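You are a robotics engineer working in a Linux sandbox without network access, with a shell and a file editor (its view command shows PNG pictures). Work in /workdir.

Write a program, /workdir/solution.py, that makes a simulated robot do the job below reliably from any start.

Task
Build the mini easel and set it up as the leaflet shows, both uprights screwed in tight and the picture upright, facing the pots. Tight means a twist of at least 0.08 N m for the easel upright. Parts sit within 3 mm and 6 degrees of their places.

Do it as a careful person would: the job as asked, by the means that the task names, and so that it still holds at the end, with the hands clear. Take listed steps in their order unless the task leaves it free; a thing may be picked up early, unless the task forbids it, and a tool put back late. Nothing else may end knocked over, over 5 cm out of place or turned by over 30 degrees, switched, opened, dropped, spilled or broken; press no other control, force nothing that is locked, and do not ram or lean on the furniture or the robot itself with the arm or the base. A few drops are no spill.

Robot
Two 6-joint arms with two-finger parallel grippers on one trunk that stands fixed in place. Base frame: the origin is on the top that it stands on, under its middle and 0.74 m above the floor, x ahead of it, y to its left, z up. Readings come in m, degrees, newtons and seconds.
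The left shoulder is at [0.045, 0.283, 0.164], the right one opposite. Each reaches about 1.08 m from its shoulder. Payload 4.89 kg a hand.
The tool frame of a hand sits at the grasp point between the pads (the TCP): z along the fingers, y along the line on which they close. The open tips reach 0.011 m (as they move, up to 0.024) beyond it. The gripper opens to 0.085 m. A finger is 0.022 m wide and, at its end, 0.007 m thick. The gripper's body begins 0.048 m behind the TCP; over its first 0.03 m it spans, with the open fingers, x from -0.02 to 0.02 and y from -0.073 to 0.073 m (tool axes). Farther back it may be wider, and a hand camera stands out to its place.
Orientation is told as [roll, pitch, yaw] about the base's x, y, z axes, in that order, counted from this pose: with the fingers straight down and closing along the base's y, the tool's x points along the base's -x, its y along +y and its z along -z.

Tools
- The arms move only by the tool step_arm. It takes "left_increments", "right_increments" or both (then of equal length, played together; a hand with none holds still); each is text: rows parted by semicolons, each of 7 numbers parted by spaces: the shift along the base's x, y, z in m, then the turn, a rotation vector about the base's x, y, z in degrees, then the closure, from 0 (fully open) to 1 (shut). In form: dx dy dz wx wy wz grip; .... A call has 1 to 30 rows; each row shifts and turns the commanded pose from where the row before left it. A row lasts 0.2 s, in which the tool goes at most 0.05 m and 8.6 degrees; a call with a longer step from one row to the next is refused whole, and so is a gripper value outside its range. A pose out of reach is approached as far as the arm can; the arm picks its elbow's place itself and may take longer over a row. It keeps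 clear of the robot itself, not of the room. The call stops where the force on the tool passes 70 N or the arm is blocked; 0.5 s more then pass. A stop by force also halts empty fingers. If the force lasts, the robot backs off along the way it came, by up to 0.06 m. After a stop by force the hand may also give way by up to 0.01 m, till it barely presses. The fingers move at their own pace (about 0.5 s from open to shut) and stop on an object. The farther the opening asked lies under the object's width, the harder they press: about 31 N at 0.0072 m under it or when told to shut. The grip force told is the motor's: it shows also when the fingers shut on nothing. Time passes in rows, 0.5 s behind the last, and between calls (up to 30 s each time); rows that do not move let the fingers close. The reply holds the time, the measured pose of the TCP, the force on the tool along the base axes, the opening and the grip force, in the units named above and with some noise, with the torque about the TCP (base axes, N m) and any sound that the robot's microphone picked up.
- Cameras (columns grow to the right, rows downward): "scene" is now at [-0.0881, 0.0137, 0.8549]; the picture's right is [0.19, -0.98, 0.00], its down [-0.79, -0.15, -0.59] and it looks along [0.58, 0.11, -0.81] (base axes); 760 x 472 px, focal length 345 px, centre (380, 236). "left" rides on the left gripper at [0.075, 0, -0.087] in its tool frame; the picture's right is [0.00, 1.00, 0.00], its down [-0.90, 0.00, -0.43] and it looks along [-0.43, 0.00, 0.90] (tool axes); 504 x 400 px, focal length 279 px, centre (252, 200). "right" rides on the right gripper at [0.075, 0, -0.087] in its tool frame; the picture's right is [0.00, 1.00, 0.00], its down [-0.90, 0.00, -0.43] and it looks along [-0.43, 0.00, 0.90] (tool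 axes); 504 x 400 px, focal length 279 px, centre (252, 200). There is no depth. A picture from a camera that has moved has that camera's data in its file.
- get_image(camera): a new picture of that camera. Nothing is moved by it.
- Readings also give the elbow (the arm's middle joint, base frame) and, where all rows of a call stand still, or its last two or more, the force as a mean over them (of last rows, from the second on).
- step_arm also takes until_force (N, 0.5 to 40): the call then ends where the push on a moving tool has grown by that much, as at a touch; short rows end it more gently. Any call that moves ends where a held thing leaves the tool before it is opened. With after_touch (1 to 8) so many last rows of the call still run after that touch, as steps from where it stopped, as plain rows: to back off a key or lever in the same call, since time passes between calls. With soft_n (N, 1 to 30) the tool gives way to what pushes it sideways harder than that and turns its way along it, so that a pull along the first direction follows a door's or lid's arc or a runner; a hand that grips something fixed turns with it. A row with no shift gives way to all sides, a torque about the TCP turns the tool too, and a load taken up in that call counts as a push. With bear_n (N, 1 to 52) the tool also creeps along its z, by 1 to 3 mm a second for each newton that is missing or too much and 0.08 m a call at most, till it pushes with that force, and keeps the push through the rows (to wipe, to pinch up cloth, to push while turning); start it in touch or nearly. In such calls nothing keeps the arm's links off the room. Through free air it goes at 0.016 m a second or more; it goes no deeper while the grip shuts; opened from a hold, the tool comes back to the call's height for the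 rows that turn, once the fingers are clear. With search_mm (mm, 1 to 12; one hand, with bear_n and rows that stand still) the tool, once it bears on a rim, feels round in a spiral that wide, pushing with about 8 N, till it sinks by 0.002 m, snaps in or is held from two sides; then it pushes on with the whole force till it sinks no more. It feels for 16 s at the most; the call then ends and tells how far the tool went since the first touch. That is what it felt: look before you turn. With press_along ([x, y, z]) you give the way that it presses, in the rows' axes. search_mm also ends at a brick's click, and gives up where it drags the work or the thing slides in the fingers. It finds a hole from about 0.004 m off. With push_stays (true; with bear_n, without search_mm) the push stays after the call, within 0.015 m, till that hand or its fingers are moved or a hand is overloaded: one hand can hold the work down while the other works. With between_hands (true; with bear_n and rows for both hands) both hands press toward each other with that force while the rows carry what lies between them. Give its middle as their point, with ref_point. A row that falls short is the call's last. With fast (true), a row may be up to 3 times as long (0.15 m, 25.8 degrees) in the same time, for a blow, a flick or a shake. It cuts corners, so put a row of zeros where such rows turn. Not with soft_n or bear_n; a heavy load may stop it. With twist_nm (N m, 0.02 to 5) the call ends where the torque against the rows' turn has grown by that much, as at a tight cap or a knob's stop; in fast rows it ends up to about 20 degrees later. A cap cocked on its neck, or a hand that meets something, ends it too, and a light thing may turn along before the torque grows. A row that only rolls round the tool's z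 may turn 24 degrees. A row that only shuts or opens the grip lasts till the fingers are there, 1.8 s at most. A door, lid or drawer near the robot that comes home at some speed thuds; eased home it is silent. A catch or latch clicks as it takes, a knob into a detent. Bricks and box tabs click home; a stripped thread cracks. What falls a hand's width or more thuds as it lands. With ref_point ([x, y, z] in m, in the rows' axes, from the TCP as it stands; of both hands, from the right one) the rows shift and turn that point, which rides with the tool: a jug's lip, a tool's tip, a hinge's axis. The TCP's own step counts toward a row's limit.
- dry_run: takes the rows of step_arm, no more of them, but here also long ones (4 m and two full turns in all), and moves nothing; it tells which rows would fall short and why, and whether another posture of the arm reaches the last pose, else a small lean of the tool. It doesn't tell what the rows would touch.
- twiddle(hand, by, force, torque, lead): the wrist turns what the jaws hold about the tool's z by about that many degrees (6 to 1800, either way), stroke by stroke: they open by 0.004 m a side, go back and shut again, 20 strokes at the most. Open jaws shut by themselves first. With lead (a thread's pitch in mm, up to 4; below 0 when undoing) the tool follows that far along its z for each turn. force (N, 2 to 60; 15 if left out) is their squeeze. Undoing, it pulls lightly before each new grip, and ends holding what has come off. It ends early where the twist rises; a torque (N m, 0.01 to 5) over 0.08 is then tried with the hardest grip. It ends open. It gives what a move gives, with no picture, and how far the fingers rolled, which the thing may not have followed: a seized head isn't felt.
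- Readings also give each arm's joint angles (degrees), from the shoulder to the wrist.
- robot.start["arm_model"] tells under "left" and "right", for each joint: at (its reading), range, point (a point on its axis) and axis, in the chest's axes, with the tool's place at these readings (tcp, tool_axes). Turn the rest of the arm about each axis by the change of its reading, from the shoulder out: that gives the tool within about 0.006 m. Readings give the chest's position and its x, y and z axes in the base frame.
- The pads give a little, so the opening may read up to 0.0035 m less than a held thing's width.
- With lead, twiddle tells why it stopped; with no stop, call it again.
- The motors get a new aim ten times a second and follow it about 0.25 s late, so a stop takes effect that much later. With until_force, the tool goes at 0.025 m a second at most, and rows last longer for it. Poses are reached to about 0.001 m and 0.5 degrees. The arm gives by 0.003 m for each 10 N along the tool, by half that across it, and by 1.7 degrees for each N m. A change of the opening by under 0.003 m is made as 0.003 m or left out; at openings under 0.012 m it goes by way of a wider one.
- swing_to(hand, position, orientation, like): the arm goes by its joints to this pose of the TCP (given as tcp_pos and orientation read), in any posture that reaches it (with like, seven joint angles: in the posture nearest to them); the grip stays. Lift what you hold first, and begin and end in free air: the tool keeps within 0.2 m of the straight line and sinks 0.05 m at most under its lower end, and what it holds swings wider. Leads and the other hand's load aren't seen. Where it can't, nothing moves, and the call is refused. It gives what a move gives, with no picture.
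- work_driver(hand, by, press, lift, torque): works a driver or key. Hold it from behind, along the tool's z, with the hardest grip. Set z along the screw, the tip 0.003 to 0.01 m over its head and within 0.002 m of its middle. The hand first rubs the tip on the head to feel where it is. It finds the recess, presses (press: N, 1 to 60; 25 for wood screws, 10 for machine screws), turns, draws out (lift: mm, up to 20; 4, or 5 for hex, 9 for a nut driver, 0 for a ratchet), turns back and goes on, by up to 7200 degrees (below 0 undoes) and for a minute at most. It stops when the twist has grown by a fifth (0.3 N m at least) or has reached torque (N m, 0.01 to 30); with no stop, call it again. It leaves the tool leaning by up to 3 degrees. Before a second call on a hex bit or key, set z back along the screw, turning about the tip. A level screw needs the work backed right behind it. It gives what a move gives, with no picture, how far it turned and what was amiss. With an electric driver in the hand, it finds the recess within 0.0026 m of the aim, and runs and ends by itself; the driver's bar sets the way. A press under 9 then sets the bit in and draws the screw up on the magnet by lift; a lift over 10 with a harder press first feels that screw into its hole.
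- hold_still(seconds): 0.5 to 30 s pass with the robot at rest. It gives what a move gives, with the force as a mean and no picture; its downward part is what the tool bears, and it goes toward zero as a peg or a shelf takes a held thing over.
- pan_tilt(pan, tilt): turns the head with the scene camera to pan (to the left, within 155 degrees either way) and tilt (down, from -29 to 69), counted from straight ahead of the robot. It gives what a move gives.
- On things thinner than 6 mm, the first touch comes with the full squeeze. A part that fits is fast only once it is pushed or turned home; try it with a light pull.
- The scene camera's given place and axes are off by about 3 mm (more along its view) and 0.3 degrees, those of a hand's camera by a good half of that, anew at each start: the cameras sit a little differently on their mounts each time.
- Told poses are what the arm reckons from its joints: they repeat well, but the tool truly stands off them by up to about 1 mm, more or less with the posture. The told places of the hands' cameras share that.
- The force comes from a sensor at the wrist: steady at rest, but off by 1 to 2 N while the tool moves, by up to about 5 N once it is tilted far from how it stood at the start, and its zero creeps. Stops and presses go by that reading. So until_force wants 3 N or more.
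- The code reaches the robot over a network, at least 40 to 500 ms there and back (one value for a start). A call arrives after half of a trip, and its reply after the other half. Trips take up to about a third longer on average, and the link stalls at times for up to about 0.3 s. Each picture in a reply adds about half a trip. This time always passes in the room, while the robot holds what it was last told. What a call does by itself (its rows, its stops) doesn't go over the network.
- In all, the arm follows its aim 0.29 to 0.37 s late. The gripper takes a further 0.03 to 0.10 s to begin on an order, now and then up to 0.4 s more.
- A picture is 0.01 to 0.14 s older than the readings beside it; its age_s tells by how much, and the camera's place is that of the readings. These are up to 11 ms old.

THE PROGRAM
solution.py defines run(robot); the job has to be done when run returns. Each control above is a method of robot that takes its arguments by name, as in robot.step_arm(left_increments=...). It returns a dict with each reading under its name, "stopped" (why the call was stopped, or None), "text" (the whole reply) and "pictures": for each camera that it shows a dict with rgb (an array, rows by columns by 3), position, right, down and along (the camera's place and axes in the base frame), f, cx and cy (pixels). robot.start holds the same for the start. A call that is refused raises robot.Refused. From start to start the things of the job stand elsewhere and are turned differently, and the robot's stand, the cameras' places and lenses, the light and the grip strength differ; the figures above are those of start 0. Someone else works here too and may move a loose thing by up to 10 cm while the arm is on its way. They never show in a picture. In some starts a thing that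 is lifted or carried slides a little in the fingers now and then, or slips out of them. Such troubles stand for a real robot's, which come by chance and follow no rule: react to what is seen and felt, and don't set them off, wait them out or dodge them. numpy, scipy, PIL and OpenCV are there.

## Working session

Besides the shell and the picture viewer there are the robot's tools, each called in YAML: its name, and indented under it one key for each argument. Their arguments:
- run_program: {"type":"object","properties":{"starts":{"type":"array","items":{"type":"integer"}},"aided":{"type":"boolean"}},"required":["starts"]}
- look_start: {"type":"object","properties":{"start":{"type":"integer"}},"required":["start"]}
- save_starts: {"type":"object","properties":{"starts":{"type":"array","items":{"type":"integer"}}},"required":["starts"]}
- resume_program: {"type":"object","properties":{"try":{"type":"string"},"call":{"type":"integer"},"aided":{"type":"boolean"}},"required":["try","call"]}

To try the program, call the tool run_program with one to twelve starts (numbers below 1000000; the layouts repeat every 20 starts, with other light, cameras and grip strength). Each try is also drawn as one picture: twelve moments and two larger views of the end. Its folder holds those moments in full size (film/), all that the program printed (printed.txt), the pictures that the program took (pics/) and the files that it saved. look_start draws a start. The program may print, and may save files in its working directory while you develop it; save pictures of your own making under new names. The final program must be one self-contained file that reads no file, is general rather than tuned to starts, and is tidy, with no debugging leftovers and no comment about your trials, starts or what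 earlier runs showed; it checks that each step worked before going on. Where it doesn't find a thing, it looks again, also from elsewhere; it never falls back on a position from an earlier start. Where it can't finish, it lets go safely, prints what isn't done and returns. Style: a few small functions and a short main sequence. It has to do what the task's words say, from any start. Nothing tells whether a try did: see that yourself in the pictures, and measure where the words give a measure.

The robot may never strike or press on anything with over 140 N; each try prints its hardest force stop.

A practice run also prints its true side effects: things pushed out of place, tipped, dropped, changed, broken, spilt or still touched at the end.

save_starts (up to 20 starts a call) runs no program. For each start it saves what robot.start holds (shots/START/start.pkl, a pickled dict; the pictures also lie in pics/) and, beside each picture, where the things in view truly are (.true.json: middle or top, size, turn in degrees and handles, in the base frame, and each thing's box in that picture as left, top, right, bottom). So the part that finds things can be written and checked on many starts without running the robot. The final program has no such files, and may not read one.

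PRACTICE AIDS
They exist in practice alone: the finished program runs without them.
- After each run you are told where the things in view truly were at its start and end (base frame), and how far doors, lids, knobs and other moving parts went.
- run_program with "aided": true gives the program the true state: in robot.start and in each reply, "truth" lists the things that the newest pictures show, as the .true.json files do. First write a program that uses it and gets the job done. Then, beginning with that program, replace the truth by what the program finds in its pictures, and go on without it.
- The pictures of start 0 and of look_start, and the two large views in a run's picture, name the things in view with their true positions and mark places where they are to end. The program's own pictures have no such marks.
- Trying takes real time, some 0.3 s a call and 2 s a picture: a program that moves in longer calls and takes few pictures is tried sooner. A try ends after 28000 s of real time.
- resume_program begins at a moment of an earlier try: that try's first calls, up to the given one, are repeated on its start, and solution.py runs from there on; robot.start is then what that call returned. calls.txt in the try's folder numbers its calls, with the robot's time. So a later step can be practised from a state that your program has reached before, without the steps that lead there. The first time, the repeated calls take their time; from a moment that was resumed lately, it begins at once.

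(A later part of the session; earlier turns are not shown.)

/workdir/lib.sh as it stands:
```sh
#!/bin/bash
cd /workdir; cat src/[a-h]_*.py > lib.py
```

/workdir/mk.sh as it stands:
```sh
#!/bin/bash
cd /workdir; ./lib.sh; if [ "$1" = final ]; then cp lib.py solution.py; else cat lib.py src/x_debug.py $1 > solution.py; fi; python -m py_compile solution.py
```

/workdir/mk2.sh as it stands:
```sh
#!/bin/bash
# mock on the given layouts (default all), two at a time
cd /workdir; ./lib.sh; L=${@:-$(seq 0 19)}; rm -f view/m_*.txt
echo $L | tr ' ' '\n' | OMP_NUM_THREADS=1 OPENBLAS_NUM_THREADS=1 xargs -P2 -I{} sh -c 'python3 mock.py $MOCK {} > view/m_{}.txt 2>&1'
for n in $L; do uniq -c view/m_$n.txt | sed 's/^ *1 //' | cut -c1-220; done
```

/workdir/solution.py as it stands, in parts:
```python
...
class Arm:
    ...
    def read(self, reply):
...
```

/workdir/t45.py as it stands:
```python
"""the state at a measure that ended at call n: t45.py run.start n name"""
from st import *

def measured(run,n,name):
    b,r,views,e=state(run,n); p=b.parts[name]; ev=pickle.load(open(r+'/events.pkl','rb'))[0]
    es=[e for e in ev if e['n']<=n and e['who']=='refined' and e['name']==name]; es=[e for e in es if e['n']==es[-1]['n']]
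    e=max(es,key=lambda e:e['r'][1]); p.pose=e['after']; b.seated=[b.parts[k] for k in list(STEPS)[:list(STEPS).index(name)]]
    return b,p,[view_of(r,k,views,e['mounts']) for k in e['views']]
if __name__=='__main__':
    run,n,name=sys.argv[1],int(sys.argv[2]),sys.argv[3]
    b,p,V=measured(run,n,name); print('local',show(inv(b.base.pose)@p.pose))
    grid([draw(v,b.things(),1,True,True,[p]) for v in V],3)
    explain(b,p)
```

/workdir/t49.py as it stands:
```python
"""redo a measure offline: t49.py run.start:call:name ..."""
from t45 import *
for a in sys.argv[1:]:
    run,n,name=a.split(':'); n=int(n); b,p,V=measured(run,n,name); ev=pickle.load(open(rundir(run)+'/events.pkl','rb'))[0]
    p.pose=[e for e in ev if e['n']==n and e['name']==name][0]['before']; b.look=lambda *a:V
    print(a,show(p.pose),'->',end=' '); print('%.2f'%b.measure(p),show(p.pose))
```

View /workdir/view/a.png

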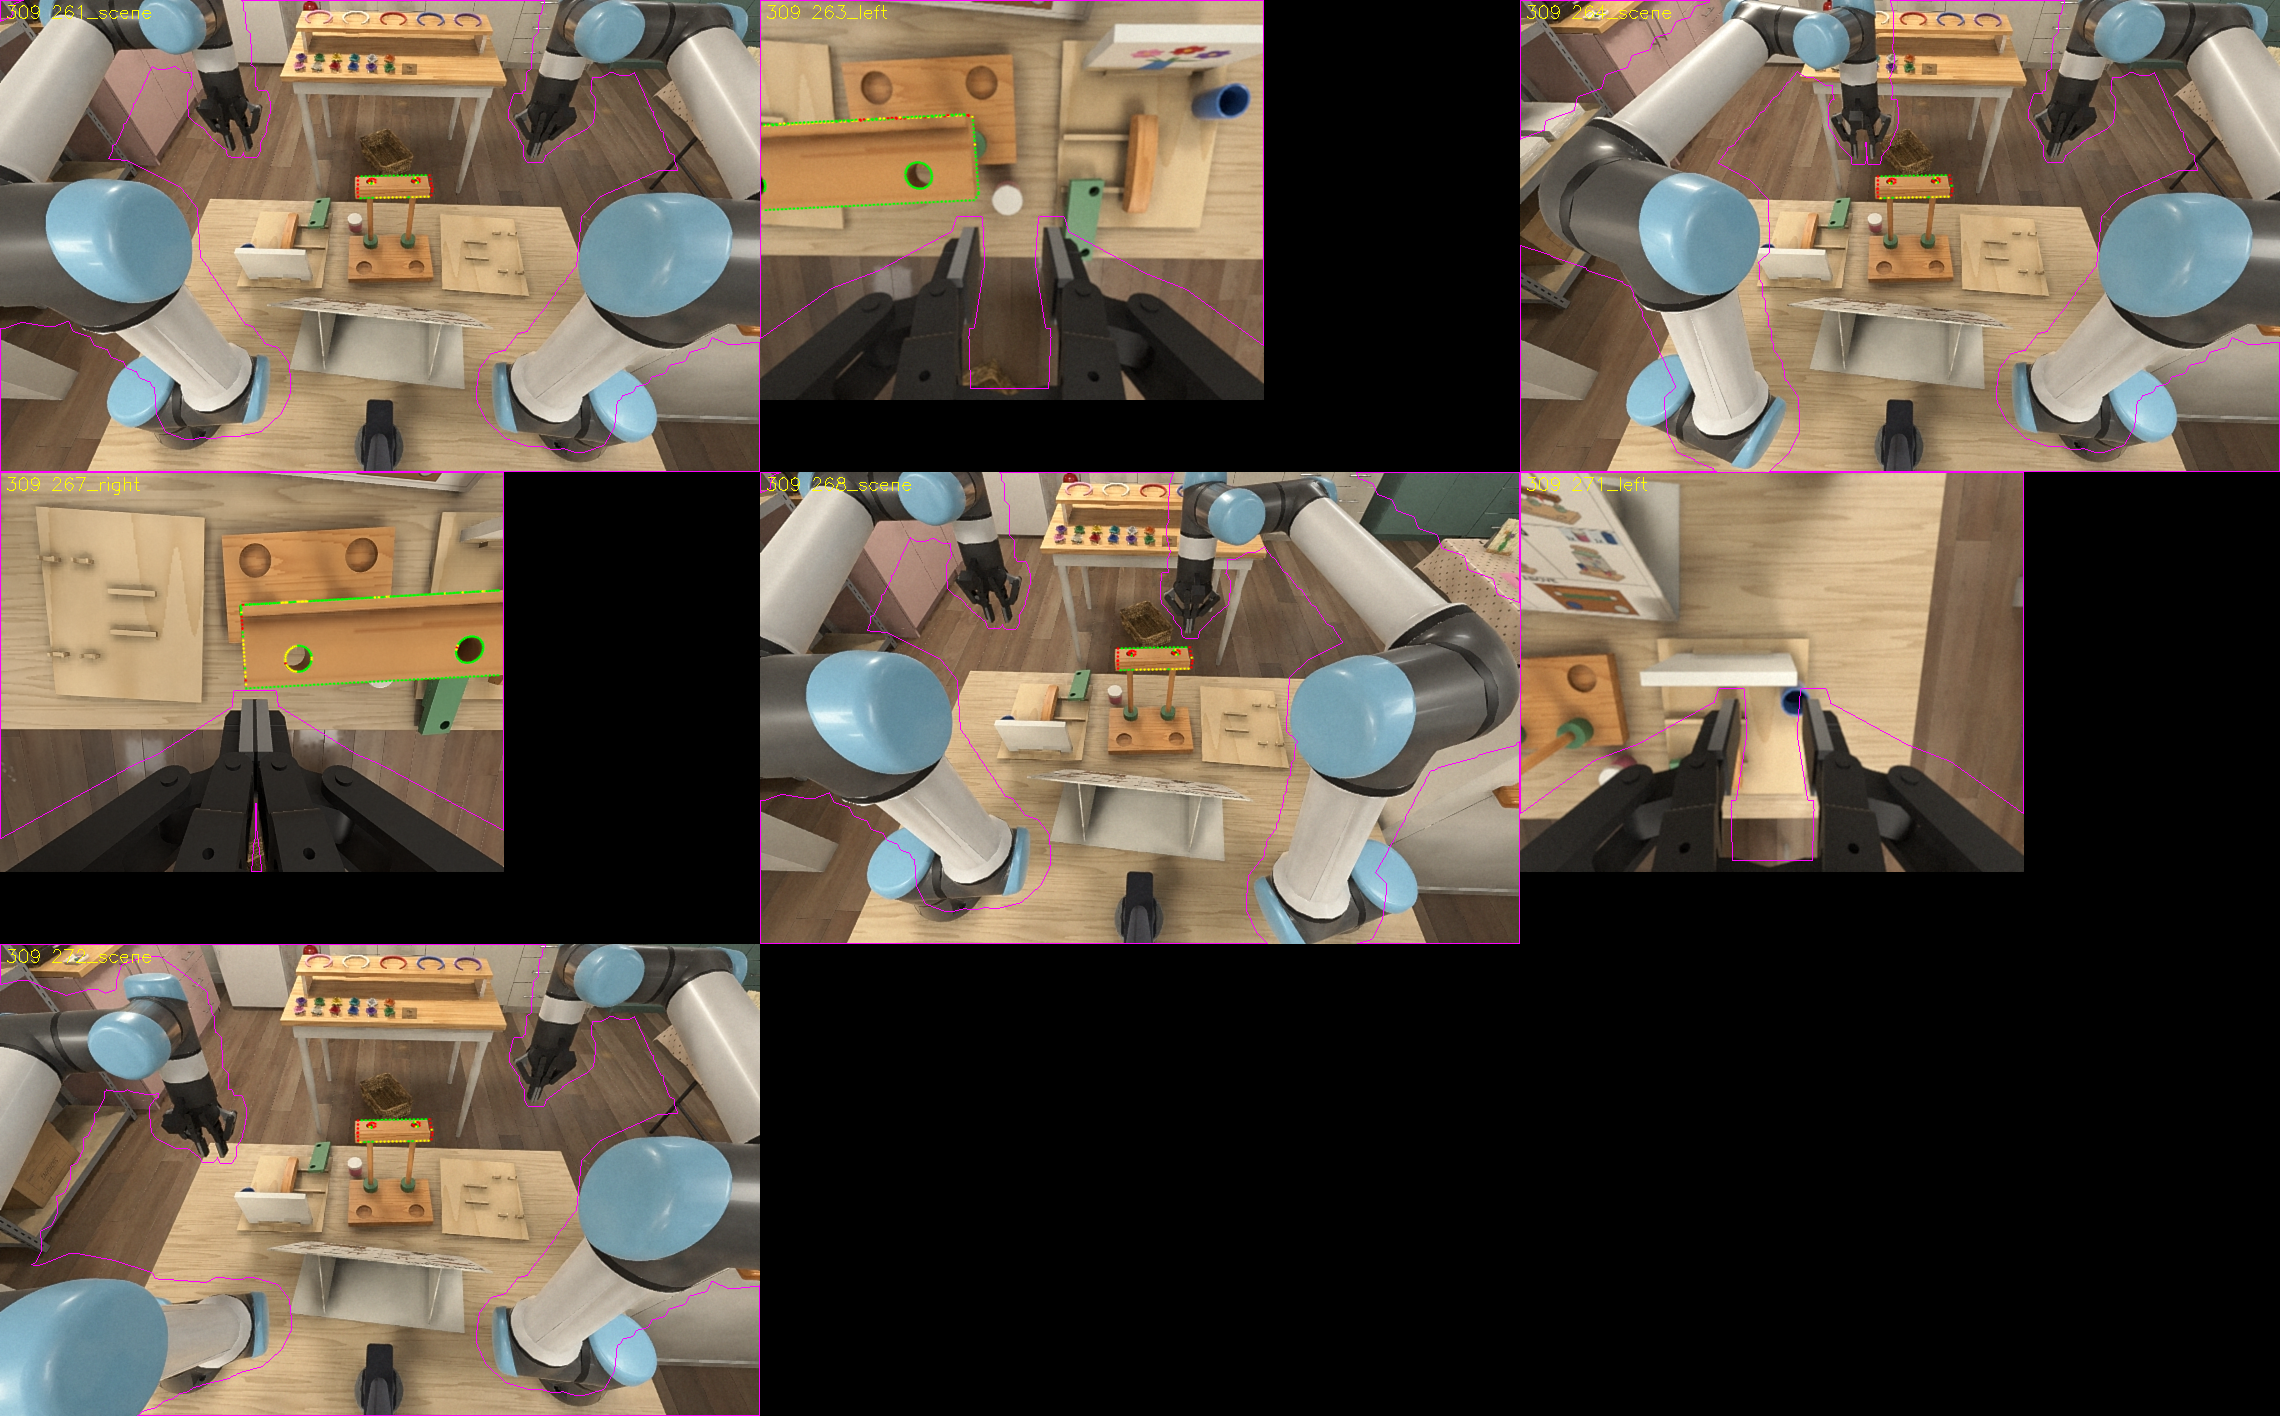

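```bash
cd /workdir; python3 t49.py 031.307:385:beaker 031.309:690:tub; ./mk2.sh 2>&1 | tail -40
```

```text
031.307:385:beaker (552.1 44.6 43.6) yaw 130.6 lean 90.0 -> 0.95 (549.5 46.9 36.5) yaw 157.4 lean 75.8
031.309:690:tub (446.8 -112.2 48.4) yaw 74.2 lean 90.0 -> 0.98 (443.7 -111.9 36.5) yaw 61.1 lean 73.5
== 0 t 936 pics 102 calls 237 cpu 24 leaf:l29 upri:r0 upri:l47 upri:r0 upri:l47 coll:r55 coll:l55 ledg:r0 canv:l0 clam:l0 cres:l0 beak:l30 tub:l44 leaf:l29
The easel is built.
== 1 t 908 pics 102 calls 233 cpu 23 leaf:l29 upri:r0 upri:l47 upri:r0 upri:l47 coll:r64 coll:r55 ledg:r61 canv:l0 clam:l8 cres:l0 beak:l14 tub:l30 leaf:l29
The easel is built.
== 2 t 924 pics 102 calls 236 cpu 28 leaf:l29 upri:r0 upri:l47 upri:r0 upri:l47 coll:r55 coll:l55 ledg:r61 canv:l0 clam:l0 cres:l0 beak:l15 tub:l30 leaf:l30
The easel is built.
== 3 t 892 pics 102 calls 230 cpu 23 leaf:l29 upri:r0 upri:l47 upri:r0 upri:l47 coll:r54 coll:r54 ledg:r62 canv:l0 clam:l8 cres:l0 beak:l29 tub:l29 leaf:l29
The easel is built.
== 4 t 846 pics 94 calls 215 cpu 19 upri:r0 upri:l47 upri:r0 upri:l47 coll:r54 coll:l54 ledg:r0 canv:l0 clam:l8 cres:l0 beak:l30 tub:l29
The easel is built.
== 5 t 908 pics 102 calls 231 cpu 23 leaf:l29 upri:r0 upri:l47 upri:r0 upri:l47 coll:r65 coll:r54 ledg:r61 canv:l0 clam:l0 cres:l20 beak:l14 tub:l29 leaf:l29
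The easel is built.
== 6 t 911 pics 102 calls 232 cpu 28 leaf:l29 upri:r0 upri:l47 upri:r0 upri:l47 coll:r65 coll:r54 ledg:r62 canv:l0 clam:l0 cres:l0 beak:l30 tub:l44 leaf:l29
The easel is built.
== 7 t 901 pics 96 calls 226 cpu 24 upri:r0 upri:l47 upri:r0 upri:l47 coll:r54 coll:r0 coll:l58 ledg:r0 canv:l0 clam:l0 cres:l0 beak:l29 tub:l30
The easel is built.
== 8 t 909 pics 102 calls 233 cpu 25 leaf:l29 upri:r0 upri:l47 upri:r0 upri:l47 coll:r54 coll:r54 ledg:r62 canv:l0 clam:l0 cres:l19 beak:l15 tub:l30 leaf:l29
The easel is built.
== 9 t 874 pics 94 calls 217 cpu 26 upri:r0 upri:l47 upri:r0 upri:l47 coll:r55 coll:r54 ledg:r0 canv:l0 clam:l0 cres:l0 beak:l15 tub:l30
The easel is built.
== 10 t 923 pics 102 calls 235 cpu 27 leaf:l29 upri:r0 upri:l47 upri:r0 upri:l47 coll:r65 coll:r55 ledg:r62 canv:l0 clam:l9 cres:l0 beak:l14 tub:l15 leaf:l30
The easel is built.
== 11 t 886 pics 94 calls 222 cpu 21 upri:r0 upri:l47 upri:r0 upri:l47 coll:r54 coll:r55 ledg:r61 canv:l0 clam:l9 cres:l0 beak:l14 tub:l29
The easel is built.
== 12 t 903 pics 102 calls 234 cpu 20 leaf:l29 upri:r0 upri:l47 upri:r0 upri:l47 coll:r65 coll:r54 ledg:r62 canv:l0 clam:l0 cres:l0 beak:l29 tub:l29 leaf:l29
The easel is built.
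== 13 t 883 pics 94 calls 218 cpu 22 upri:r0 upri:l47 upri:r0 upri:l47 coll:r55 coll:l64 ledg:r0 canv:l0 clam:l8 cres:l0 beak:l29 tub:l29
The easel is built.
== 14 t 959 pics 104 calls 246 cpu 21 leaf:l29 upri:r0 upri:l47 upri:r0 upri:l47 coll:r0 coll:l62 coll:r55 ledg:r0 canv:l0 clam:l9 cres:l0 beak:l29 tub:l29 leaf:l29
The easel is built.
== 15 t 899 pics 102 calls 230 cpu 22 leaf:l29 upri:r0 upri:l47 upri:r0 upri:l47 coll:l55 coll:r55 ledg:r0 canv:l0 clam:l0 cres:l0 beak:l14 tub:l30 leaf:l29
The easel is built.
== 16 t 911 pics 102 calls 233 cpu 21 leaf:l29 upri:r0 upri:l47 upri:r0 upri:l47 coll:r54 coll:r54 ledg:r62 canv:l0 clam:l9 cres:l0 beak:l29 tub:l29 leaf:l29
The easel is built.
== 17 t 905 pics 102 calls 234 cpu 22 leaf:l29 upri:r0 upri:l47 upri:r0 upri:l47 coll:r55 coll:r54 ledg:r61 canv:l0 clam:l0 cres:l19 beak:l30 tub:l29 leaf:l29
install: the left arm has no free way
The easel is built.
== 18 t 911 pics 105 calls 239 cpu 54 leaf:l29 upri:r0 upri:l47 upri:r0 upri:l47 coll:r54 coll:r54 ledg:l54 canv:l0 clam:l0 cres:l0 beak:r14 tub:l15 leaf:l29
The easel is built.
== 19 t 918 pics 102 calls 237 cpu 21 leaf:l29 upri:r0 upri:l47 upri:r0 upri:l47 coll:r54 coll:l54 ledg:r62 canv:l0 clam:l0 cres:l0 beak:l29 tub:l30 leaf:l30
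```

```bash
cd /workdir; mkdir -p old/v032; cp src/*.py old/v032/; python3 t40.py '020*' '023*' '027_start5*' '028*' '029*' '030*' 2>&1 | tail -20; ./mk.sh final; wc -l solution.py; awk '{ if (length($0)>140) c++ } END {print c " long lines"}' solution.py; python3 -m pyflakes solution.py 2>&1 | head; grep -n -i -E "start [0-9]|trial|debug|earlier|open\(|pickle|truth" solution.py; python3 - <<'E'
import ast,re
s=open('/workdir/solution.py').read(); t=ast.parse(s)
names=[n.name for n in ast.walk(t) if isinstance(n,(ast.FunctionDef,ast.ClassDef))]
print([n for n in names if len(re.findall(r'\b'+n+r'\b',s))<2])
for n in t.body:
    if isinstance(n,ast.Assign):
        for x in ast.walk(n.targets[0]):
            if isinstance(x,ast.Name) and len(re.findall(r'\b'+x.id+r'\b',s))<2: print('unused',x.id)
print(sorted([(n.end_lineno-n.lineno+1,n.name) for n in ast.walk(t) if isinstance(n,ast.FunctionDef)])[-8:])
E
```

```text
53 ok; mean cpu 10.60377358490566
20.26 23s base missed; clamp off [-3. -5. 11.]
23.40 13s beaker missed; tub missed
23.44 11s crest off [ -1.  -2. -18.]; collar 2 missed
23.46 7s tub missed
23.51 20s crest off [  1.  -3. -15.]
27.55 9s beaker missed; tub missed
27.56 19s tub missed
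27.59 18s collar 2 missed
28.206 19s tub missed
28.211 10s upright 2 off [-6.  6. 10.]
29.220 19s canvas off [-0. -1. 13.]; clamp off [-5. -1. 16.]; leaflet missed
30.303 17s clamp missed
30.305 20s canvas off [-2. -7. 10.]
30.309 20s crest off [  2.  -3. -17.]; clamp off [ 1.  4. 16.]
30.313 16s canvas off [ 2.  0. 14.]; upright 2 off [-5. -1. 11.]
1519 solution.py
3 long lines
python3.13: No module named pyflakes
['run']
[(24, 'fetch'), (25, 'route'), (27, 'arm_balls'), (27, 'shoves'), (33, 'spot'), (38, 'outline'), (43, 'fit'), (51, 'make_parts')]
```

run_program:
  starts: [320,321,322,323,324,325,326,327,328,329,330,331]

```text
start 320: the program ran to its end; ended at 1078 s after 353 calls; force stops 0; side effects: none; picture: runs/032_start320/film.png
truly, at the start (base frame, m): easel base middle [0.508, 0.068, 0.013], turned -1.0 degrees; spacer collar middle [0.568, -0.069, 0.018], turned 71.0 degrees; spacer collar middle [0.506, -0.41, 0.012], turned 162.0 degrees; canvas ledge middle [0.506, -0.183, 0.035], turned 177.0 degrees; posy study canvas middle [0.432, 0.369, 0.074], turned 96.0 degrees; canvas clamp middle [0.606, 0.249, 0.015], turned -1.0 degrees; arched crest rail middle [0.574, 0.381, 0.037], turned -174.0 degrees; rinsing beaker middle [0.51, 0.458, 0.037], turned 96.0 degrees; paint tub middle [0.319, 0.494, 0.023], turned -36.0 degrees; easel upright middle [0.5, -0.297, 0.025], turned 87.0 degrees; easel upright middle [0.503, -0.249, 0.025], turned 87.0 degrees; mini easel leaflet middle [0.202, 0.144, 0.133], turned 96.0 degrees; upright rest board middle [0.505, -0.196, 0.013], turned 87.0 degrees; canvas rest board middle [0.539, 0.381, 0.013], turned 96.0 degrees
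truly, at the end (base frame, m): easel base middle [0.508, 0.073, 0.013], turned 0.0 degrees; spacer collar middle [0.562, 0.119, 0.038], turned 52.0 degrees; spacer collar middle [0.453, 0.118, 0.038], turned 73.0 degrees; canvas ledge middle [0.508, 0.11, 0.066], turned 0.0 degrees; posy study canvas middle [0.507, 0.1, 0.137], turned 0.0 degrees; canvas clamp middle [0.507, 0.107, 0.204], turned 1.0 degrees; arched crest rail middle [0.507, 0.119, 0.252], turned -180.0 degrees; rinsing beaker middle [0.434, 0.034, 0.044], turned 128.0 degrees; paint tub middle [0.583, 0.034, 0.039], turned 177.0 degrees; easel upright middle [0.453, 0.118, 0.134], turned 128.0 degrees; easel upright middle [0.563, 0.119, 0.134], turned 128.0 degrees; upright rest board middle [0.506, -0.196, 0.013], turned 87.0 degrees; canvas rest board middle [0.539, 0.381, 0.013], turned 96.0 degrees
The easel is built.

start 321: the program ran to its end; ended at 1160 s after 387 calls; force stops 0; side effects: none; picture: runs/032_start321/film.png
truly, at the start (base frame, m): easel base middle [0.507, -0.022, 0.013], turned 88.0 degrees; spacer collar middle [0.58, -0.237, 0.021], turned 103.0 degrees; spacer collar middle [0.494, -0.23, 0.021], turned -144.0 degrees; canvas ledge middle [0.484, -0.332, 0.035], turned -177.0 degrees; posy study canvas middle [0.407, 0.24, 0.074], turned 90.0 degrees; canvas clamp middle [0.389, 0.055, 0.009], turned -90.0 degrees; arched crest rail middle [0.55, 0.237, 0.037], turned 180.0 degrees; rinsing beaker middle [0.495, 0.32, 0.037], turned 90.0 degrees; paint tub middle [0.483, 0.405, 0.023], turned -168.0 degrees; easel upright middle [0.491, -0.446, 0.025], turned 93.0 degrees; easel upright middle [0.488, -0.398, 0.025], turned 93.0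 degrees; canvas rest board middle [0.515, 0.24, 0.013], turned 90.0 degrees; upright rest board middle [0.485, -0.345, 0.013], turned 93.0 degrees; mini easel leaflet middle [0.201, -0.096, 0.133], turned 97.0 degrees
truly, at the end (base frame, m): easel base middle [0.504, -0.023, 0.013], turned 88.0 degrees; spacer collar middle [0.458, -0.077, 0.038], turned 51.0 degrees; spacer collar middle [0.461, 0.033, 0.038], turned 169.0 degrees; canvas ledge middle [0.468, -0.022, 0.066], turned 88.0 degrees; posy study canvas middle [0.478, -0.023, 0.137], turned 88.0 degrees; canvas clamp middle [0.471, -0.021, 0.204], turned 88.0 degrees; arched crest rail middle [0.46, -0.021, 0.252], turned 88.0 degrees; rinsing beaker middle [0.542, -0.1, 0.044], turned -104.0 degrees; paint tub middle [0.547, 0.05, 0.039], turned 40.0 degrees; easel upright middle [0.457, -0.076, 0.134], turned 117.0 degrees; easel upright middle [0.461, 0.034, 0.134], turned 119.0 degrees; upright rest board middle [0.485, -0.345, 0.013], turned 93.0 degrees; canvas rest board middle [0.515, 0.24, 0.013], turned 90.0 degrees
install: the collar 1 slipped out of the fingers
install: the fingers missed the clamp
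The easel is built.

start 322: the program ran to its end; ended at 3296 s after 1310 calls; force stops 0; side effects: te canvas on the floor; picture: runs/032_start322/film.png
truly, at the start (base frame, m): easel base middle [0.512, -0.012, 0.013], turned 100.0 degrees; spacer collar middle [0.444, -0.495, 0.012], turned 30.0 degrees; spacer collar middle [0.374, -0.109, 0.012], turned 96.0 degrees; canvas ledge middle [0.511, -0.277, 0.035], turned -179.0 degrees; posy study canvas middle [0.403, 0.279, 0.074], turned 96.0 degrees; canvas clamp middle [0.554, 0.207, 0.023], turned 6.0 degrees; arched crest rail middle [0.546, 0.29, 0.037], turned -174.0 degrees; rinsing beaker middle [0.483, 0.367, 0.037], turned 96.0 degrees; paint tub middle [0.659, 0.366, 0.029], turned -132.0 degrees; easel upright middle [0.513, -0.391, 0.025], turned 91.0 degrees; easel upright middle [0.512, -0.343, 0.025], turned 91.0 degrees; upright rest board middle [0.511, -0.29, 0.013], turned 91.0 degrees; canvas rest board middle [0.511, 0.289, 0.013], turned 96.0 degrees; mini easel leaflet middle [0.191, -0.06, 0.133], turned 98.0 degrees
truly, at the end (base frame, m): easel base middle [0.51, -0.012, 0.013], turned 100.0 degrees; spacer collar middle [0.475, -0.074, 0.038], turned 2.0 degrees; spacer collar middle [0.456, 0.034, 0.038], turned -118.0 degrees; canvas ledge middle [0.475, -0.018, 0.066], turned 99.0 degrees; posy study canvas middle [1.038, 0.174, -0.731], turned -163.0 degrees; canvas clamp middle [0.554, 0.207, 0.023], turned 6.0 degrees; arched crest rail middle [0.546, 0.29, 0.037], turned -174.0 degrees; rinsing beaker middle [0.483, 0.367, 0.037], turned 96.0 degrees; paint tub middle [0.659, 0.366, 0.029], turned -132.0 degrees; easel upright middle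 [0.456, 0.035, 0.134], turned 122.0 degrees; easel upright middle [0.475, -0.074, 0.134], turned 115.0 degrees; upright rest board middle [0.511, -0.29, 0.013], turned 91.0 degrees; canvas rest board middle [0.511, 0.289, 0.013], turned 96.0 degrees
install: the canvas slipped out of the fingers
install: the canvas is nowhere to be seen
install: the canvas is nowhere to be seen
install: the canvas is nowhere to be seen
install: the canvas is nowhere to be seen
install: the canvas is nowhere to be seen
install: the canvas is nowhere to be seen
install: the canvas is nowhere to be seen
install: the canvas is nowhere to be seen
install: the canvas is nowhere to be seen
install: the canvas is nowhere to be seen
install: the canvas is nowhere to be seen
install: the canvas is nowhere to be seen
install: the canvas is nowhere to be seen
Gave up, because the canvas is nowhere to be seen. Not in place: canvas, clamp, crest, beaker, tub.

start 323: the program ran to its end; ended at 1427 s after 442 calls; force stops 0; side effects: none; picture: runs/032_start323/film.png
truly, at the start (base frame, m): easel base middle [0.449, -0.059, 0.013], turned 99.0 degrees; spacer collar middle [0.599, -0.145, 0.012], turned -151.0 degrees; spacer collar middle [0.417, -0.23, 0.021], turned 166.0 degrees; canvas ledge middle [0.515, -0.327, 0.035], turned 180.0 degrees; posy study canvas middle [0.407, 0.24, 0.074], turned 90.0 degrees; canvas clamp middle [0.657, 0.048, 0.009], turned 81.0 degrees; arched crest rail middle [0.55, 0.237, 0.037], turned 180.0 degrees; rinsing beaker middle [0.466, 0.304, 0.037], turned 63.0 degrees; paint tub middle [0.569, 0.329, 0.032], turned 96.0 degrees; easel upright middle [0.515, -0.442, 0.025], turned 90.0 degrees; easel upright middle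 [0.515, -0.394, 0.025], turned 90.0 degrees; upright rest board middle [0.515, -0.34, 0.013], turned 90.0 degrees; canvas rest board middle [0.515, 0.24, 0.013], turned 90.0 degrees; mini easel leaflet middle [0.215, -0.05, 0.133], turned 90.0 degrees
truly, at the end (base frame, m): easel base middle [0.447, -0.059, 0.013], turned 99.0 degrees; spacer collar middle [0.412, -0.121, 0.038], turned -66.0 degrees; spacer collar middle [0.394, -0.013, 0.038], turned -163.0 degrees; canvas ledge middle [0.412, -0.064, 0.066], turned 99.0 degrees; posy study canvas middle [0.42, -0.064, 0.137], turned 100.0 degrees; canvas clamp middle [0.414, -0.066, 0.204], turned 100.0 degrees; arched crest rail middle [0.403, -0.067, 0.252], turned 99.0 degrees; rinsing beaker middle [0.5, -0.126, 0.044], turned -42.0 degrees; paint tub middle [0.474, 0.021, 0.039], turned -27.0 degrees; easel upright middle [0.412, -0.121, 0.134], turned 102.0 degrees; easel upright middle [0.394, -0.012, 0.134], turned 130.0 degrees; upright rest board middle [0.515, -0.338, 0.013], turned 90.0 degrees; canvas rest board middle [0.515, 0.24, 0.013], turned 90.0 degrees
install: the beaker slipped out of the fingers
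install: the fingers missed the beaker
install: the fingers missed the beaker
install: the fingers missed the beaker
install: the fingers missed the beaker
The easel is built.

start 324: the program ran to its end; ended at 1134 s after 353 calls; force stops 0; side effects: none; picture: runs/032_start324/film.png
truly, at the start (base frame, m): easel base middle [0.444, 0.006, 0.013], turned 90.0 degrees; spacer collar middle [0.652, -0.008, 0.012], turned -45.0 degrees; spacer collar middle [0.621, -0.107, 0.012], turned 179.0 degrees; canvas ledge middle [0.515, -0.277, 0.035], turned -180.0 degrees; posy study canvas middle [0.444, 0.294, 0.074], turned 92.0 degrees; canvas clamp middle [0.695, 0.411, 0.011], turned 105.0 degrees; arched crest rail middle [0.587, 0.296, 0.037], turned -178.0 degrees; rinsing beaker middle [0.515, 0.368, 0.037], turned -117.0 degrees; paint tub middle [0.635, 0.128, 0.023], turned 67.0 degrees; easel upright middle [0.516, -0.391, 0.025], turned 90.0 degrees; easel upright middle [0.516, -0.343, 0.025], turned 90.0 degrees; canvas rest board middle [0.552, 0.298, 0.013], turned 92.0 degrees; upright rest board middle [0.515, -0.29, 0.013], turned 90.0 degrees; mini easel leaflet middle [0.213, -0.017, 0.133], turned 96.0 degrees
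truly, at the end (base frame, m): easel base middle [0.443, 0.007, 0.013], turned 90.0 degrees; spacer collar middle [0.398, -0.048, 0.038], turned -66.0 degrees; spacer collar middle [0.399, 0.062, 0.038], turned 83.0 degrees; canvas ledge middle [0.408, 0.007, 0.066], turned 90.0 degrees; posy study canvas middle [0.418, 0.007, 0.137], turned 90.0 degrees; canvas clamp middle [0.41, 0.008, 0.204], turned 90.0 degrees; arched crest rail middle [0.399, 0.007, 0.252], turned 90.0 degrees; rinsing beaker middle [0.483, -0.068, 0.044], turned 71.0 degrees; paint tub middle [0.484, 0.081, 0.039], turned -52.0 degrees; easel upright middle [0.398, 0.062, 0.134], turned 121.0 degrees; easel upright middle [0.398, -0.048, 0.134], turned 93.0 degrees; canvas rest board middle [0.552, 0.298, 0.013], turned 92.0 degrees; upright rest board middle [0.515, -0.289, 0.013], turned 90.0 degrees
install: the easel is not where it was
install: the crest slipped out of the fingers
The easel is built.

start 325: the program ran to its end; ended at 1087 s after 356 calls; force stops 0; side effects: none; picture: runs/032_start325/film.png
truly, at the start (base frame, m): easel base middle [0.498, -0.08, 0.013], turned 91.0 degrees; spacer collar middle [0.626, -0.073, 0.012], turned -154.0 degrees; spacer collar middle [0.591, -0.269, 0.021], turned -72.0 degrees; canvas ledge middle [0.525, -0.384, 0.035], turned -171.0 degrees; posy study canvas middle [0.376, 0.209, 0.074], turned 82.0 degrees; canvas clamp middle [0.506, 0.104, 0.023], turned -8.0 degrees; arched crest rail middle [0.517, 0.187, 0.037], turned 172.0 degrees; rinsing beaker middle [0.518, 0.277, 0.037], turned 172.0 degrees; paint tub middle [0.648, 0.394, 0.023], turned -11.0 degrees; easel upright middle [0.543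, -0.497, 0.025], turned 99.0 degrees; easel upright middle [0.535, -0.449, 0.025], turned 99.0 degrees; canvas rest board middle [0.483, 0.195, 0.013], turned 82.0 degrees; upright rest board middle [0.527, -0.397, 0.013], turned 99.0 degrees
truly, at the end (base frame, m): easel base middle [0.494, -0.079, 0.013], turned 90.0 degrees; spacer collar middle [0.449, -0.023, 0.038], turned -128.0 degrees; spacer collar middle [0.448, -0.134, 0.038], turned -129.0 degrees; canvas ledge middle [0.457, -0.079, 0.066], turned 89.0 degrees; posy study canvas middle [0.467, -0.077, 0.137], turned 90.0 degrees; canvas clamp middle [0.46, -0.078, 0.204], turned 89.0 degrees; arched crest rail middle [0.449, -0.078, 0.252], turned 90.0 degrees; rinsing beaker middle [0.534, -0.154, 0.044], turned -8.0 degrees; paint tub middle [0.535, -0.004, 0.039], turned -160.0 degrees; easel upright middle [0.448, -0.133, 0.134], turned 99.0 degrees; easel upright middle [0.449, -0.023, 0.134], turned 118.0 degrees; upright rest board middle [0.527, -0.397, 0.013], turned 99.0 degrees; canvas rest board middle [0.483, 0.195, 0.013], turned 82.0 degrees
The easel is built.

start 326: the program ran to its end; ended at 1103 s after 352 calls; force stops 0; side effects: none; picture: runs/032_start326/film.png
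truly, at the start (base frame, m): easel base middle [0.444, -0.048, 0.013], turned 92.0 degrees; spacer collar middle [0.409, -0.498, 0.012], turned -92.0 degrees; spacer collar middle [0.579, -0.011, 0.012], turned 6.0 degrees; canvas ledge middle [0.465, -0.327, 0.035], turned 180.0 degrees; posy study canvas middle [0.379, 0.256, 0.074], turned 88.0 degrees; canvas clamp middle [0.525, 0.131, 0.02], turned -176.0 degrees; arched crest rail middle [0.521, 0.248, 0.037], turned 178.0 degrees; rinsing beaker middle [0.435, 0.328, 0.037], turned -1.0 degrees; paint tub middle [0.235, 0.318, 0.023], turned -4.0 degrees; easel upright middle [0.465, -0.442, 0.025], turned 90.0 degrees; easel upright middle [0.465, -0.394, 0.025], turned 90.0 degrees; upright rest board middle [0.465, -0.34, 0.013], turned 90.0 degrees; canvas rest board middle [0.487, 0.252, 0.013], turned 88.0 degrees; mini easel leaflet middle [0.175, -0.075, 0.133], turned 93.0 degrees
truly, at the end (base frame, m): easel base middle [0.44, -0.047, 0.013], turned 90.0 degrees; spacer collar middle [0.395, -0.103, 0.038], turned -35.0 degrees; spacer collar middle [0.395, 0.008, 0.038], turned 126.0 degrees; canvas ledge middle [0.403, -0.047, 0.066], turned 90.0 degrees; posy study canvas middle [0.413, -0.048, 0.137], turned 90.0 degrees; canvas clamp middle [0.406, -0.047, 0.204], turned 90.0 degrees; arched crest rail middle [0.395, -0.048, 0.252], turned 90.0 degrees; rinsing beaker middle [0.48, -0.122, 0.044], turned 176.0 degrees; paint tub middle [0.48, 0.029, 0.039], turned 2.0 degrees; easel upright middle [0.395, -0.102, 0.134], turned 101.0 degrees; easel upright middle [0.394, 0.008, 0.134], turned 105.0 degrees; canvas rest board middle [0.486, 0.252, 0.013], turned 88.0 degrees; upright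 rest board middle [0.465, -0.34, 0.013], turned 90.0 degrees; mini easel leaflet middle [0.169, -0.074, 0.133], turned 93.0 degrees
The easel is built.

start 327: the program ran to its end; ended at 1065 s after 346 calls; force stops 0; side effects: none; picture: runs/032_start327/film.png
truly, at the start (base frame, m): easel base middle [0.512, -0.018, 0.013], turned 95.0 degrees; spacer collar middle [0.371, -0.095, 0.012], turned 155.0 degrees; spacer collar middle [0.653, 0.009, 0.012], turned 105.0 degrees; canvas ledge middle [0.519, -0.283, 0.035], turned -174.0 degrees; posy study canvas middle [0.429, 0.301, 0.074], turned 88.0 degrees; canvas clamp middle [0.655, 0.442, 0.012], turned 31.0 degrees; arched crest rail middle [0.572, 0.293, 0.037], turned 178.0 degrees; rinsing beaker middle [0.519, 0.378, 0.037], turned 88.0 degrees; paint tub middle [0.671, 0.123, 0.023], turned -1.0 degrees; easel upright middle [0.53, -0.397, 0.025], turned 96.0 degrees; easel upright middle [0.526, -0.349, 0.025], turned 96.0 degrees; canvas rest board middle [0.537, 0.297, 0.013], turned 88.0 degrees; upright rest board middle [0.52, -0.296, 0.013], turned 96.0 degrees; mini easel leaflet middle [0.208, -0.032, 0.133], turned 93.0 degrees
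truly, at the end (base frame, m): easel base middle [0.51, -0.018, 0.013], turned 95.0 degrees; spacer collar middle [0.469, -0.077, 0.038], turned -170.0 degrees; spacer collar middle [0.46, 0.033, 0.038], turned 59.0 degrees; canvas ledge middle [0.473, -0.021, 0.066], turned 95.0 degrees; posy study canvas middle [0.483, -0.02, 0.137], turned 95.0 degrees; canvas clamp middle [0.476, -0.021, 0.204], turned 95.0 degrees; arched crest rail middle [0.465, -0.021, 0.252], turned 95.0 degrees; rinsing beaker middle [0.556, -0.09, 0.044], turned -73.0 degrees; paint tub middle [0.543, 0.06, 0.039], turned -115.0 degrees; easel upright middle [0.469, -0.076, 0.134], turned 102.0 degrees; easel upright middle [0.46, 0.033, 0.134], turned 121.0 degrees; upright rest board middle [0.52, -0.296, 0.013], turned 96.0 degrees; canvas rest board middle [0.537, 0.297, 0.013], turned 88.0 degrees
install: the collar 1 slipped out of the fingers
The easel is built.

start 328: the program ran to its end; ended at 1171 s after 372 calls; force stops 0; side effects: none; picture: runs/032_start328/film.png
truly, at the start (base frame, m): easel base middle [0.495, -0.1, 0.013], turned 90.0 degrees; spacer collar middle [0.464, -0.284, 0.021], turned 2.0 degrees; spacer collar middle [0.636, -0.087, 0.012], turned -36.0 degrees; canvas ledge middle [0.511, -0.383, 0.035], turned 173.0 degrees; posy study canvas middle [0.407, 0.19, 0.074], turned 90.0 degrees; canvas clamp middle [0.596, 0.093, 0.023], turned 21.0 degrees; arched crest rail middle [0.55, 0.187, 0.037], turned 180.0 degrees; rinsing beaker middle [0.525, 0.276, 0.037], turned -95.0 degrees; paint tub middle [0.49, 0.361, 0.023], turned 27.0 degrees; easel upright middle [0.499, -0.496, 0.025], turned 83.0 degrees; easel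 upright middle [0.504, -0.448, 0.025], turned 83.0 degrees; upright rest board middle [0.51, -0.395, 0.013], turned 83.0 degrees; canvas rest board middle [0.515, 0.19, 0.013], turned 90.0 degrees; mini easel leaflet middle [0.215, -0.106, 0.133], turned 93.0 degrees
truly, at the end (base frame, m): easel base middle [0.494, -0.1, 0.013], turned 89.0 degrees; spacer collar middle [0.45, -0.044, 0.038], turned 37.0 degrees; spacer collar middle [0.448, -0.154, 0.038], turned 24.0 degrees; canvas ledge middle [0.457, -0.1, 0.066], turned 89.0 degrees; posy study canvas middle [0.467, -0.1, 0.137], turned 90.0 degrees; canvas clamp middle [0.46, -0.099, 0.204], turned 89.0 degrees; arched crest rail middle [0.449, -0.1, 0.252], turned 89.0 degrees; rinsing beaker middle [0.532, -0.175, 0.044], turned 83.0 degrees; paint tub middle [0.534, -0.026, 0.039], turned -125.0 degrees; easel upright middle [0.448, -0.154, 0.134], turned 109.0 degrees; easel upright middle [0.449, -0.044, 0.134], turned 116.0 degrees; upright rest board middle [0.51, -0.395, 0.013], turned 83.0 degrees; canvas rest board middle [0.515, 0.19, 0.013], turned 90.0 degrees
The easel is built.

start 329: the program ran to its end; ended at 1153 s after 330 calls; force stops 0; side effects: none; picture: runs/032_start329/film.png
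truly, at the start (base frame, m): easel base middle [0.476, -0.022, 0.013], turned -88.0 degrees; spacer collar middle [0.589, -0.497, 0.012], turned 136.0 degrees; spacer collar middle [0.634, -0.101, 0.012], turned -50.0 degrees; canvas ledge middle [0.516, -0.282, 0.035], turned 177.0 degrees; posy study canvas middle [0.407, 0.29, 0.074], turned 90.0 degrees; canvas clamp middle [0.642, 0.209, 0.018], turned -1.0 degrees; arched crest rail middle [0.55, 0.287, 0.037], turned 180.0 degrees; rinsing beaker middle [0.462, 0.386, 0.037], turned -175.0 degrees; paint tub middle [0.602, 0.092, 0.023], turned 149.0 degrees; easel upright middle [0.51, -0.396, 0.025], turned 87.0 degrees; easel upright middle [0.513, -0.348, 0.025], turned 87.0 degrees; canvas rest board middle [0.515, 0.29, 0.013], turned 90.0 degrees; upright rest board middle [0.516, -0.295, 0.013], turned 87.0 degrees; mini easel leaflet middle [0.236, 0.003, 0.133], turned 85.0 degrees
truly, at the end (base frame, m): easel base middle [0.477, -0.021, 0.013], turned -87.0 degrees; canvas ledge middle [0.513, -0.019, 0.066], turned -87.0 degrees; posy study canvas middle [0.503, -0.021, 0.137], turned -87.0 degrees; canvas clamp middle [0.51, -0.02, 0.204], turned -87.0 degrees; arched crest rail middle [0.522, -0.02, 0.252], turned 93.0 degrees; rinsing beaker middle [0.434, 0.052, 0.044], turned 172.0 degrees; paint tub middle [0.439, -0.098, 0.039], turned -89.0 degrees; easel upright middle [0.519, 0.036, 0.134], turned 120.0 degrees; easel upright middle [0.524, -0.074, 0.134], turned 100.0 degrees; upright rest board middle [0.516, -0.295, 0.013], turned 87.0 degrees; canvas rest board middle [0.515, 0.29, 0.013], turned 90.0 degrees
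The easel is built.

start 330: the program ran to its end; ended at 1124 s after 364 calls; force stops 0; side effects: none; picture: runs/032_start330/film.png
truly, at the start (base frame, m): easel base middle [0.554, -0.033, 0.013], turned 66.0 degrees; spacer collar middle [0.358, -0.215, 0.017], turned 179.0 degrees; spacer collar middle [0.576, -0.259, 0.021], turned -75.0 degrees; canvas ledge middle [0.515, -0.327, 0.035], turned 180.0 degrees; posy study canvas middle [0.386, 0.25, 0.074], turned 94.0 degrees; canvas clamp middle [0.59, 0.416, 0.011], turned -120.0 degrees; arched crest rail middle [0.529, 0.258, 0.037], turned -176.0 degrees; rinsing beaker middle [0.469, 0.319, 0.037], turned -60.0 degrees; paint tub middle [0.396, 0.388, 0.028], turned -80.0 degrees; easel upright middle [0.515, -0.442, 0.025], turned 90.0 degrees; easel upright middle [0.515, -0.394, 0.025], turned 90.0 degrees; canvas rest board middle [0.494, 0.258, 0.013], turned 94.0 degrees; upright rest board middle [0.515, -0.34, 0.013], turned 90.0 degrees
truly, at the end (base frame, m): easel base middle [0.549, -0.031, 0.013], turned 68.0 degrees; spacer collar middle [0.487, -0.066, 0.038], turned 72.0 degrees; spacer collar middle [0.529, 0.036, 0.038], turned 105.0 degrees; canvas ledge middle [0.516, -0.018, 0.066], turned 68.0 degrees; posy study canvas middle [0.525, -0.023, 0.137], turned 68.0 degrees; canvas clamp middle [0.519, -0.018, 0.204], turned 68.0 degrees; arched crest rail middle [0.508, -0.014, 0.252], turned 68.0 degrees; rinsing beaker middle [0.558, -0.116, 0.044], turned 55.0 degrees; paint tub middle [0.616, 0.024, 0.039], turned 66.0 degrees; easel upright middle [0.487, -0.065, 0.134], turned 110.0 degrees; easel upright middle [0.528, 0.037, 0.134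], turned 133.0 degrees; upright rest board middle [0.515, -0.34, 0.013], turned 90.0 degrees; canvas rest board middle [0.494, 0.258, 0.013], turned 94.0 degrees
The easel is built.

start 331: the program ran to its end; ended at 1129 s after 349 calls; force stops 0; side effects: none; picture: runs/032_start331/film.png
truly, at the start (base frame, m): easel base middle [0.495, -0.06, 0.013], turned 93.0 degrees; spacer collar middle [0.463, -0.526, 0.012], turned -23.0 degrees; spacer collar middle [0.524, -0.22, 0.02], turned -88.0 degrees; canvas ledge middle [0.52, -0.331, 0.035], turned 177.0 degrees; posy study canvas middle [0.375, 0.236, 0.074], turned 89.0 degrees; canvas clamp middle [0.647, -0.024, 0.006], turned 58.0 degrees; arched crest rail middle [0.518, 0.231, 0.037], turned 179.0 degrees; rinsing beaker middle [0.464, 0.315, 0.037], turned 89.0 degrees; paint tub middle [0.364, 0.445, 0.023], turned 135.0 degrees; easel upright middle [0.515, -0.445, 0.025], turned 87.0 degrees; easel upright middle [0.517, -0.397, 0.025], turned 87.0 degrees; upright rest board middle [0.519, -0.344, 0.013], turned 87.0 degrees; canvas rest board middle [0.483, 0.234, 0.013], turned 89.0 degrees; mini easel leaflet middle [0.19, -0.002, 0.133], turned 88.0 degrees
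truly, at the end (base frame, m): easel base middle [0.491, -0.06, 0.013], turned 93.0 degrees; spacer collar middle [0.45, -0.117, 0.038], turned -38.0 degrees; spacer collar middle [0.443, -0.007, 0.038], turned 55.0 degrees; canvas ledge middle [0.456, -0.063, 0.066], turned 93.0 degrees; posy study canvas middle [0.466, -0.062, 0.137], turned 93.0 degrees; canvas clamp middle [0.459, -0.063, 0.204], turned 93.0 degrees; arched crest rail middle [0.447, -0.063, 0.252], turned 93.0 degrees; rinsing beaker middle [0.536, -0.133, 0.044], turned -86.0 degrees; paint tub middle [0.527, 0.016, 0.039], turned -88.0 degrees; easel upright middle [0.45, -0.118, 0.134], turned 109.0 degrees; easel upright middle [0.443, -0.008, 0.134], turned 106.0 degrees; upright rest board middle [0.519, -0.344, 0.013], turned 87.0 degrees; canvas rest board middle [0.483, 0.234, 0.013], turned 89.0 degrees
The easel is built.
```

```bash
cd /workdir; ls runs/032_start322 | head; grep -n "" runs/032_start322/calls.txt | sed -n 205,262p | cut -c1-200; ls runs/032_start322/pics | sed -n 1,400p | grep png | tr '\n' ' ' | cut -c1-2500
```

```text
calls.txt
film
film.png
pics
printed.txt
solution.py
205:205 699.2 s step_arm
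206:206 700.3 s step_arm
207:207 703.7 s step_arm
208:208 706.7 s step_arm
209:209 706.7 s get_image
210:210 711.5 s step_arm
211:211 711.5 s get_image
212:212 715.5 s step_arm
213:213 717.7 s step_arm
214:214 717.8 s get_image
215:215 720.5 s step_arm
216:216 720.5 s get_image
217:217 724.2 s step_arm
218:218 724.3 s get_image
219:219 738.4 s step_arm
220:220 738.5 s get_image
221:221 739.8 s step_arm
222:222 743.1 s step_arm
223:223 744.2 s step_arm
224:224 746.2 s step_arm
225:225 750.2 s step_arm
226:226 753.5 s step_arm
227:227 753.5 s get_image
228:228 753.6 s get_image
229:229 753.7 s get_image
230:230 760.3 s step_arm
231:231 760.3 s get_image
232:232 760.4 s get_image
233:233 767.2 s step_arm
234:234 769.5 s step_arm
235:235 769.5 s get_image
236:236 769.6 s get_image
237:237 776.5 s step_arm
238:238 778.6 s step_arm
239:239 778.6 s get_image
240:240 778.7 s get_image
241:241 785.5 s step_arm
242:242 787.6 s step_arm
243:243 787.6 s get_image
244:244 787.7 s get_image
245:245 794.4 s step_arm
246:246 796.5 s step_arm
247:247 796.6 s get_image
248:248 796.6 s get_image
249:249 803.9 s step_arm
250:250 806.0 s step_arm
251:251 806.0 s get_image
252:252 806.1 s get_image
253:253 813.1 s step_arm
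254:254 815.3 s step_arm
255:255 815.4 s get_image
256:256 815.5 s get_image
257:257 822.7 s step_arm
258:258 825.0 s step_arm
259:259 825.0 s get_image
260:260 825.1 s get_image
261:261 831.9 s step_arm
262:262 831.9 s get_image
000_left.png 000_right.png 000_scene.png 001_scene.png 005_left.png 006_right.png 007_scene.png 008_left.png 010_right.png 011_scene.png 023_scene.png 025_left.png 028_left.png 030_left.png 034_right.png 037_right.png 041_right.png 044_right.png 046_right.png 049_right.png 052_right.png 060_right.png 062_left.png 072_left.png 074_left.png 095_left.png 097_left.png 1000_right.png 1001_scene.png 1004_left.png 1005_scene.png 1008_right.png 1009_scene.png 1012_left.png 1013_scene.png 1016_right.png 1017_scene.png 1019_right.png 101_right.png 1021_right.png 1023_right.png 1025_right.png 1027_right.png 1029_left.png 1030_right.png 1031_scene.png 1033_left.png 1034_scene.png 1037_right.png 1038_scene.png 103_right.png 1041_left.png 1042_scene.png 1045_right.png 1046_scene.png 1049_left.png 1050_scene.png 1053_right.png 1054_scene.png 1057_left.png 1058_scene.png 105_right.png 1061_right.png 1062_scene.png 1064_left.png 1065_right.png 1066_scene.png 1068_left.png 1069_scene.png 1072_right.png 1073_scene.png 1076_left.png 1077_scene.png 1080_right.png 1081_scene.png 1084_left.png 1085_scene.png 1088_right.png 1089_scene.png 108_right.png 1092_left.png 1093_scene.png 1096_right.png 1097_scene.png 1099_right.png 1101_right.png 1103_right.png 1105_right.png 1107_right.png 1109_left.png 1110_right.png 1111_scene.png 1113_left.png 1114_scene.png 1117_right.png 1118_scene.png 1121_left.png 1122_scene.png 1125_right.png 1126_scene.png 1129_left.png 1130_scene.png 1133_right.png 1134_scene.png 1137_left.png 1138_scene.png 1141_right.png 1142_scene.png 1144_left.png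 1145_right.png 1146_scene.png 1148_left.png 1149_scene.png 114_right.png 1152_right.png 1153_scene.png 1156_left.png 1157_scene.png 1160_right.png 1161_scene.png 1164_left.png 1165_scene.png 1168_right.png 1169_scene.png 116_left.png 1172_left.png 1173_scene.png 1176_right.png 1177_scene.png 1179_right.png 1181_right.png 1183_right.png 1185_right.png 1187_right.png 1189_left.png 1190_right.png 1191_scene.png 1193_left.png 1194_scene.png 1197_right.png 1198_scene.png 1201_left.png 1202_scene.png 1205_right.png 1206_scene.png 1209_left.png 1210_scene.png 1213_right.png 1214_scene.png 1217_left.png 1218_scene.png 1221_right.png 1222_scene.png 1224_left.png 1225_right.png 1226_scene.png 1228_left.png 1229_scene.png 1232_right.png 1233_scene.png 1236_left.png 1237_scene.png 1240_right.png 1241_scene.png 1244_left.png 1245_scene.png 1248_right.png 1249_scene.png 1252_left.png 1253_scene.png 1256_right.png 1257_scene.p
```

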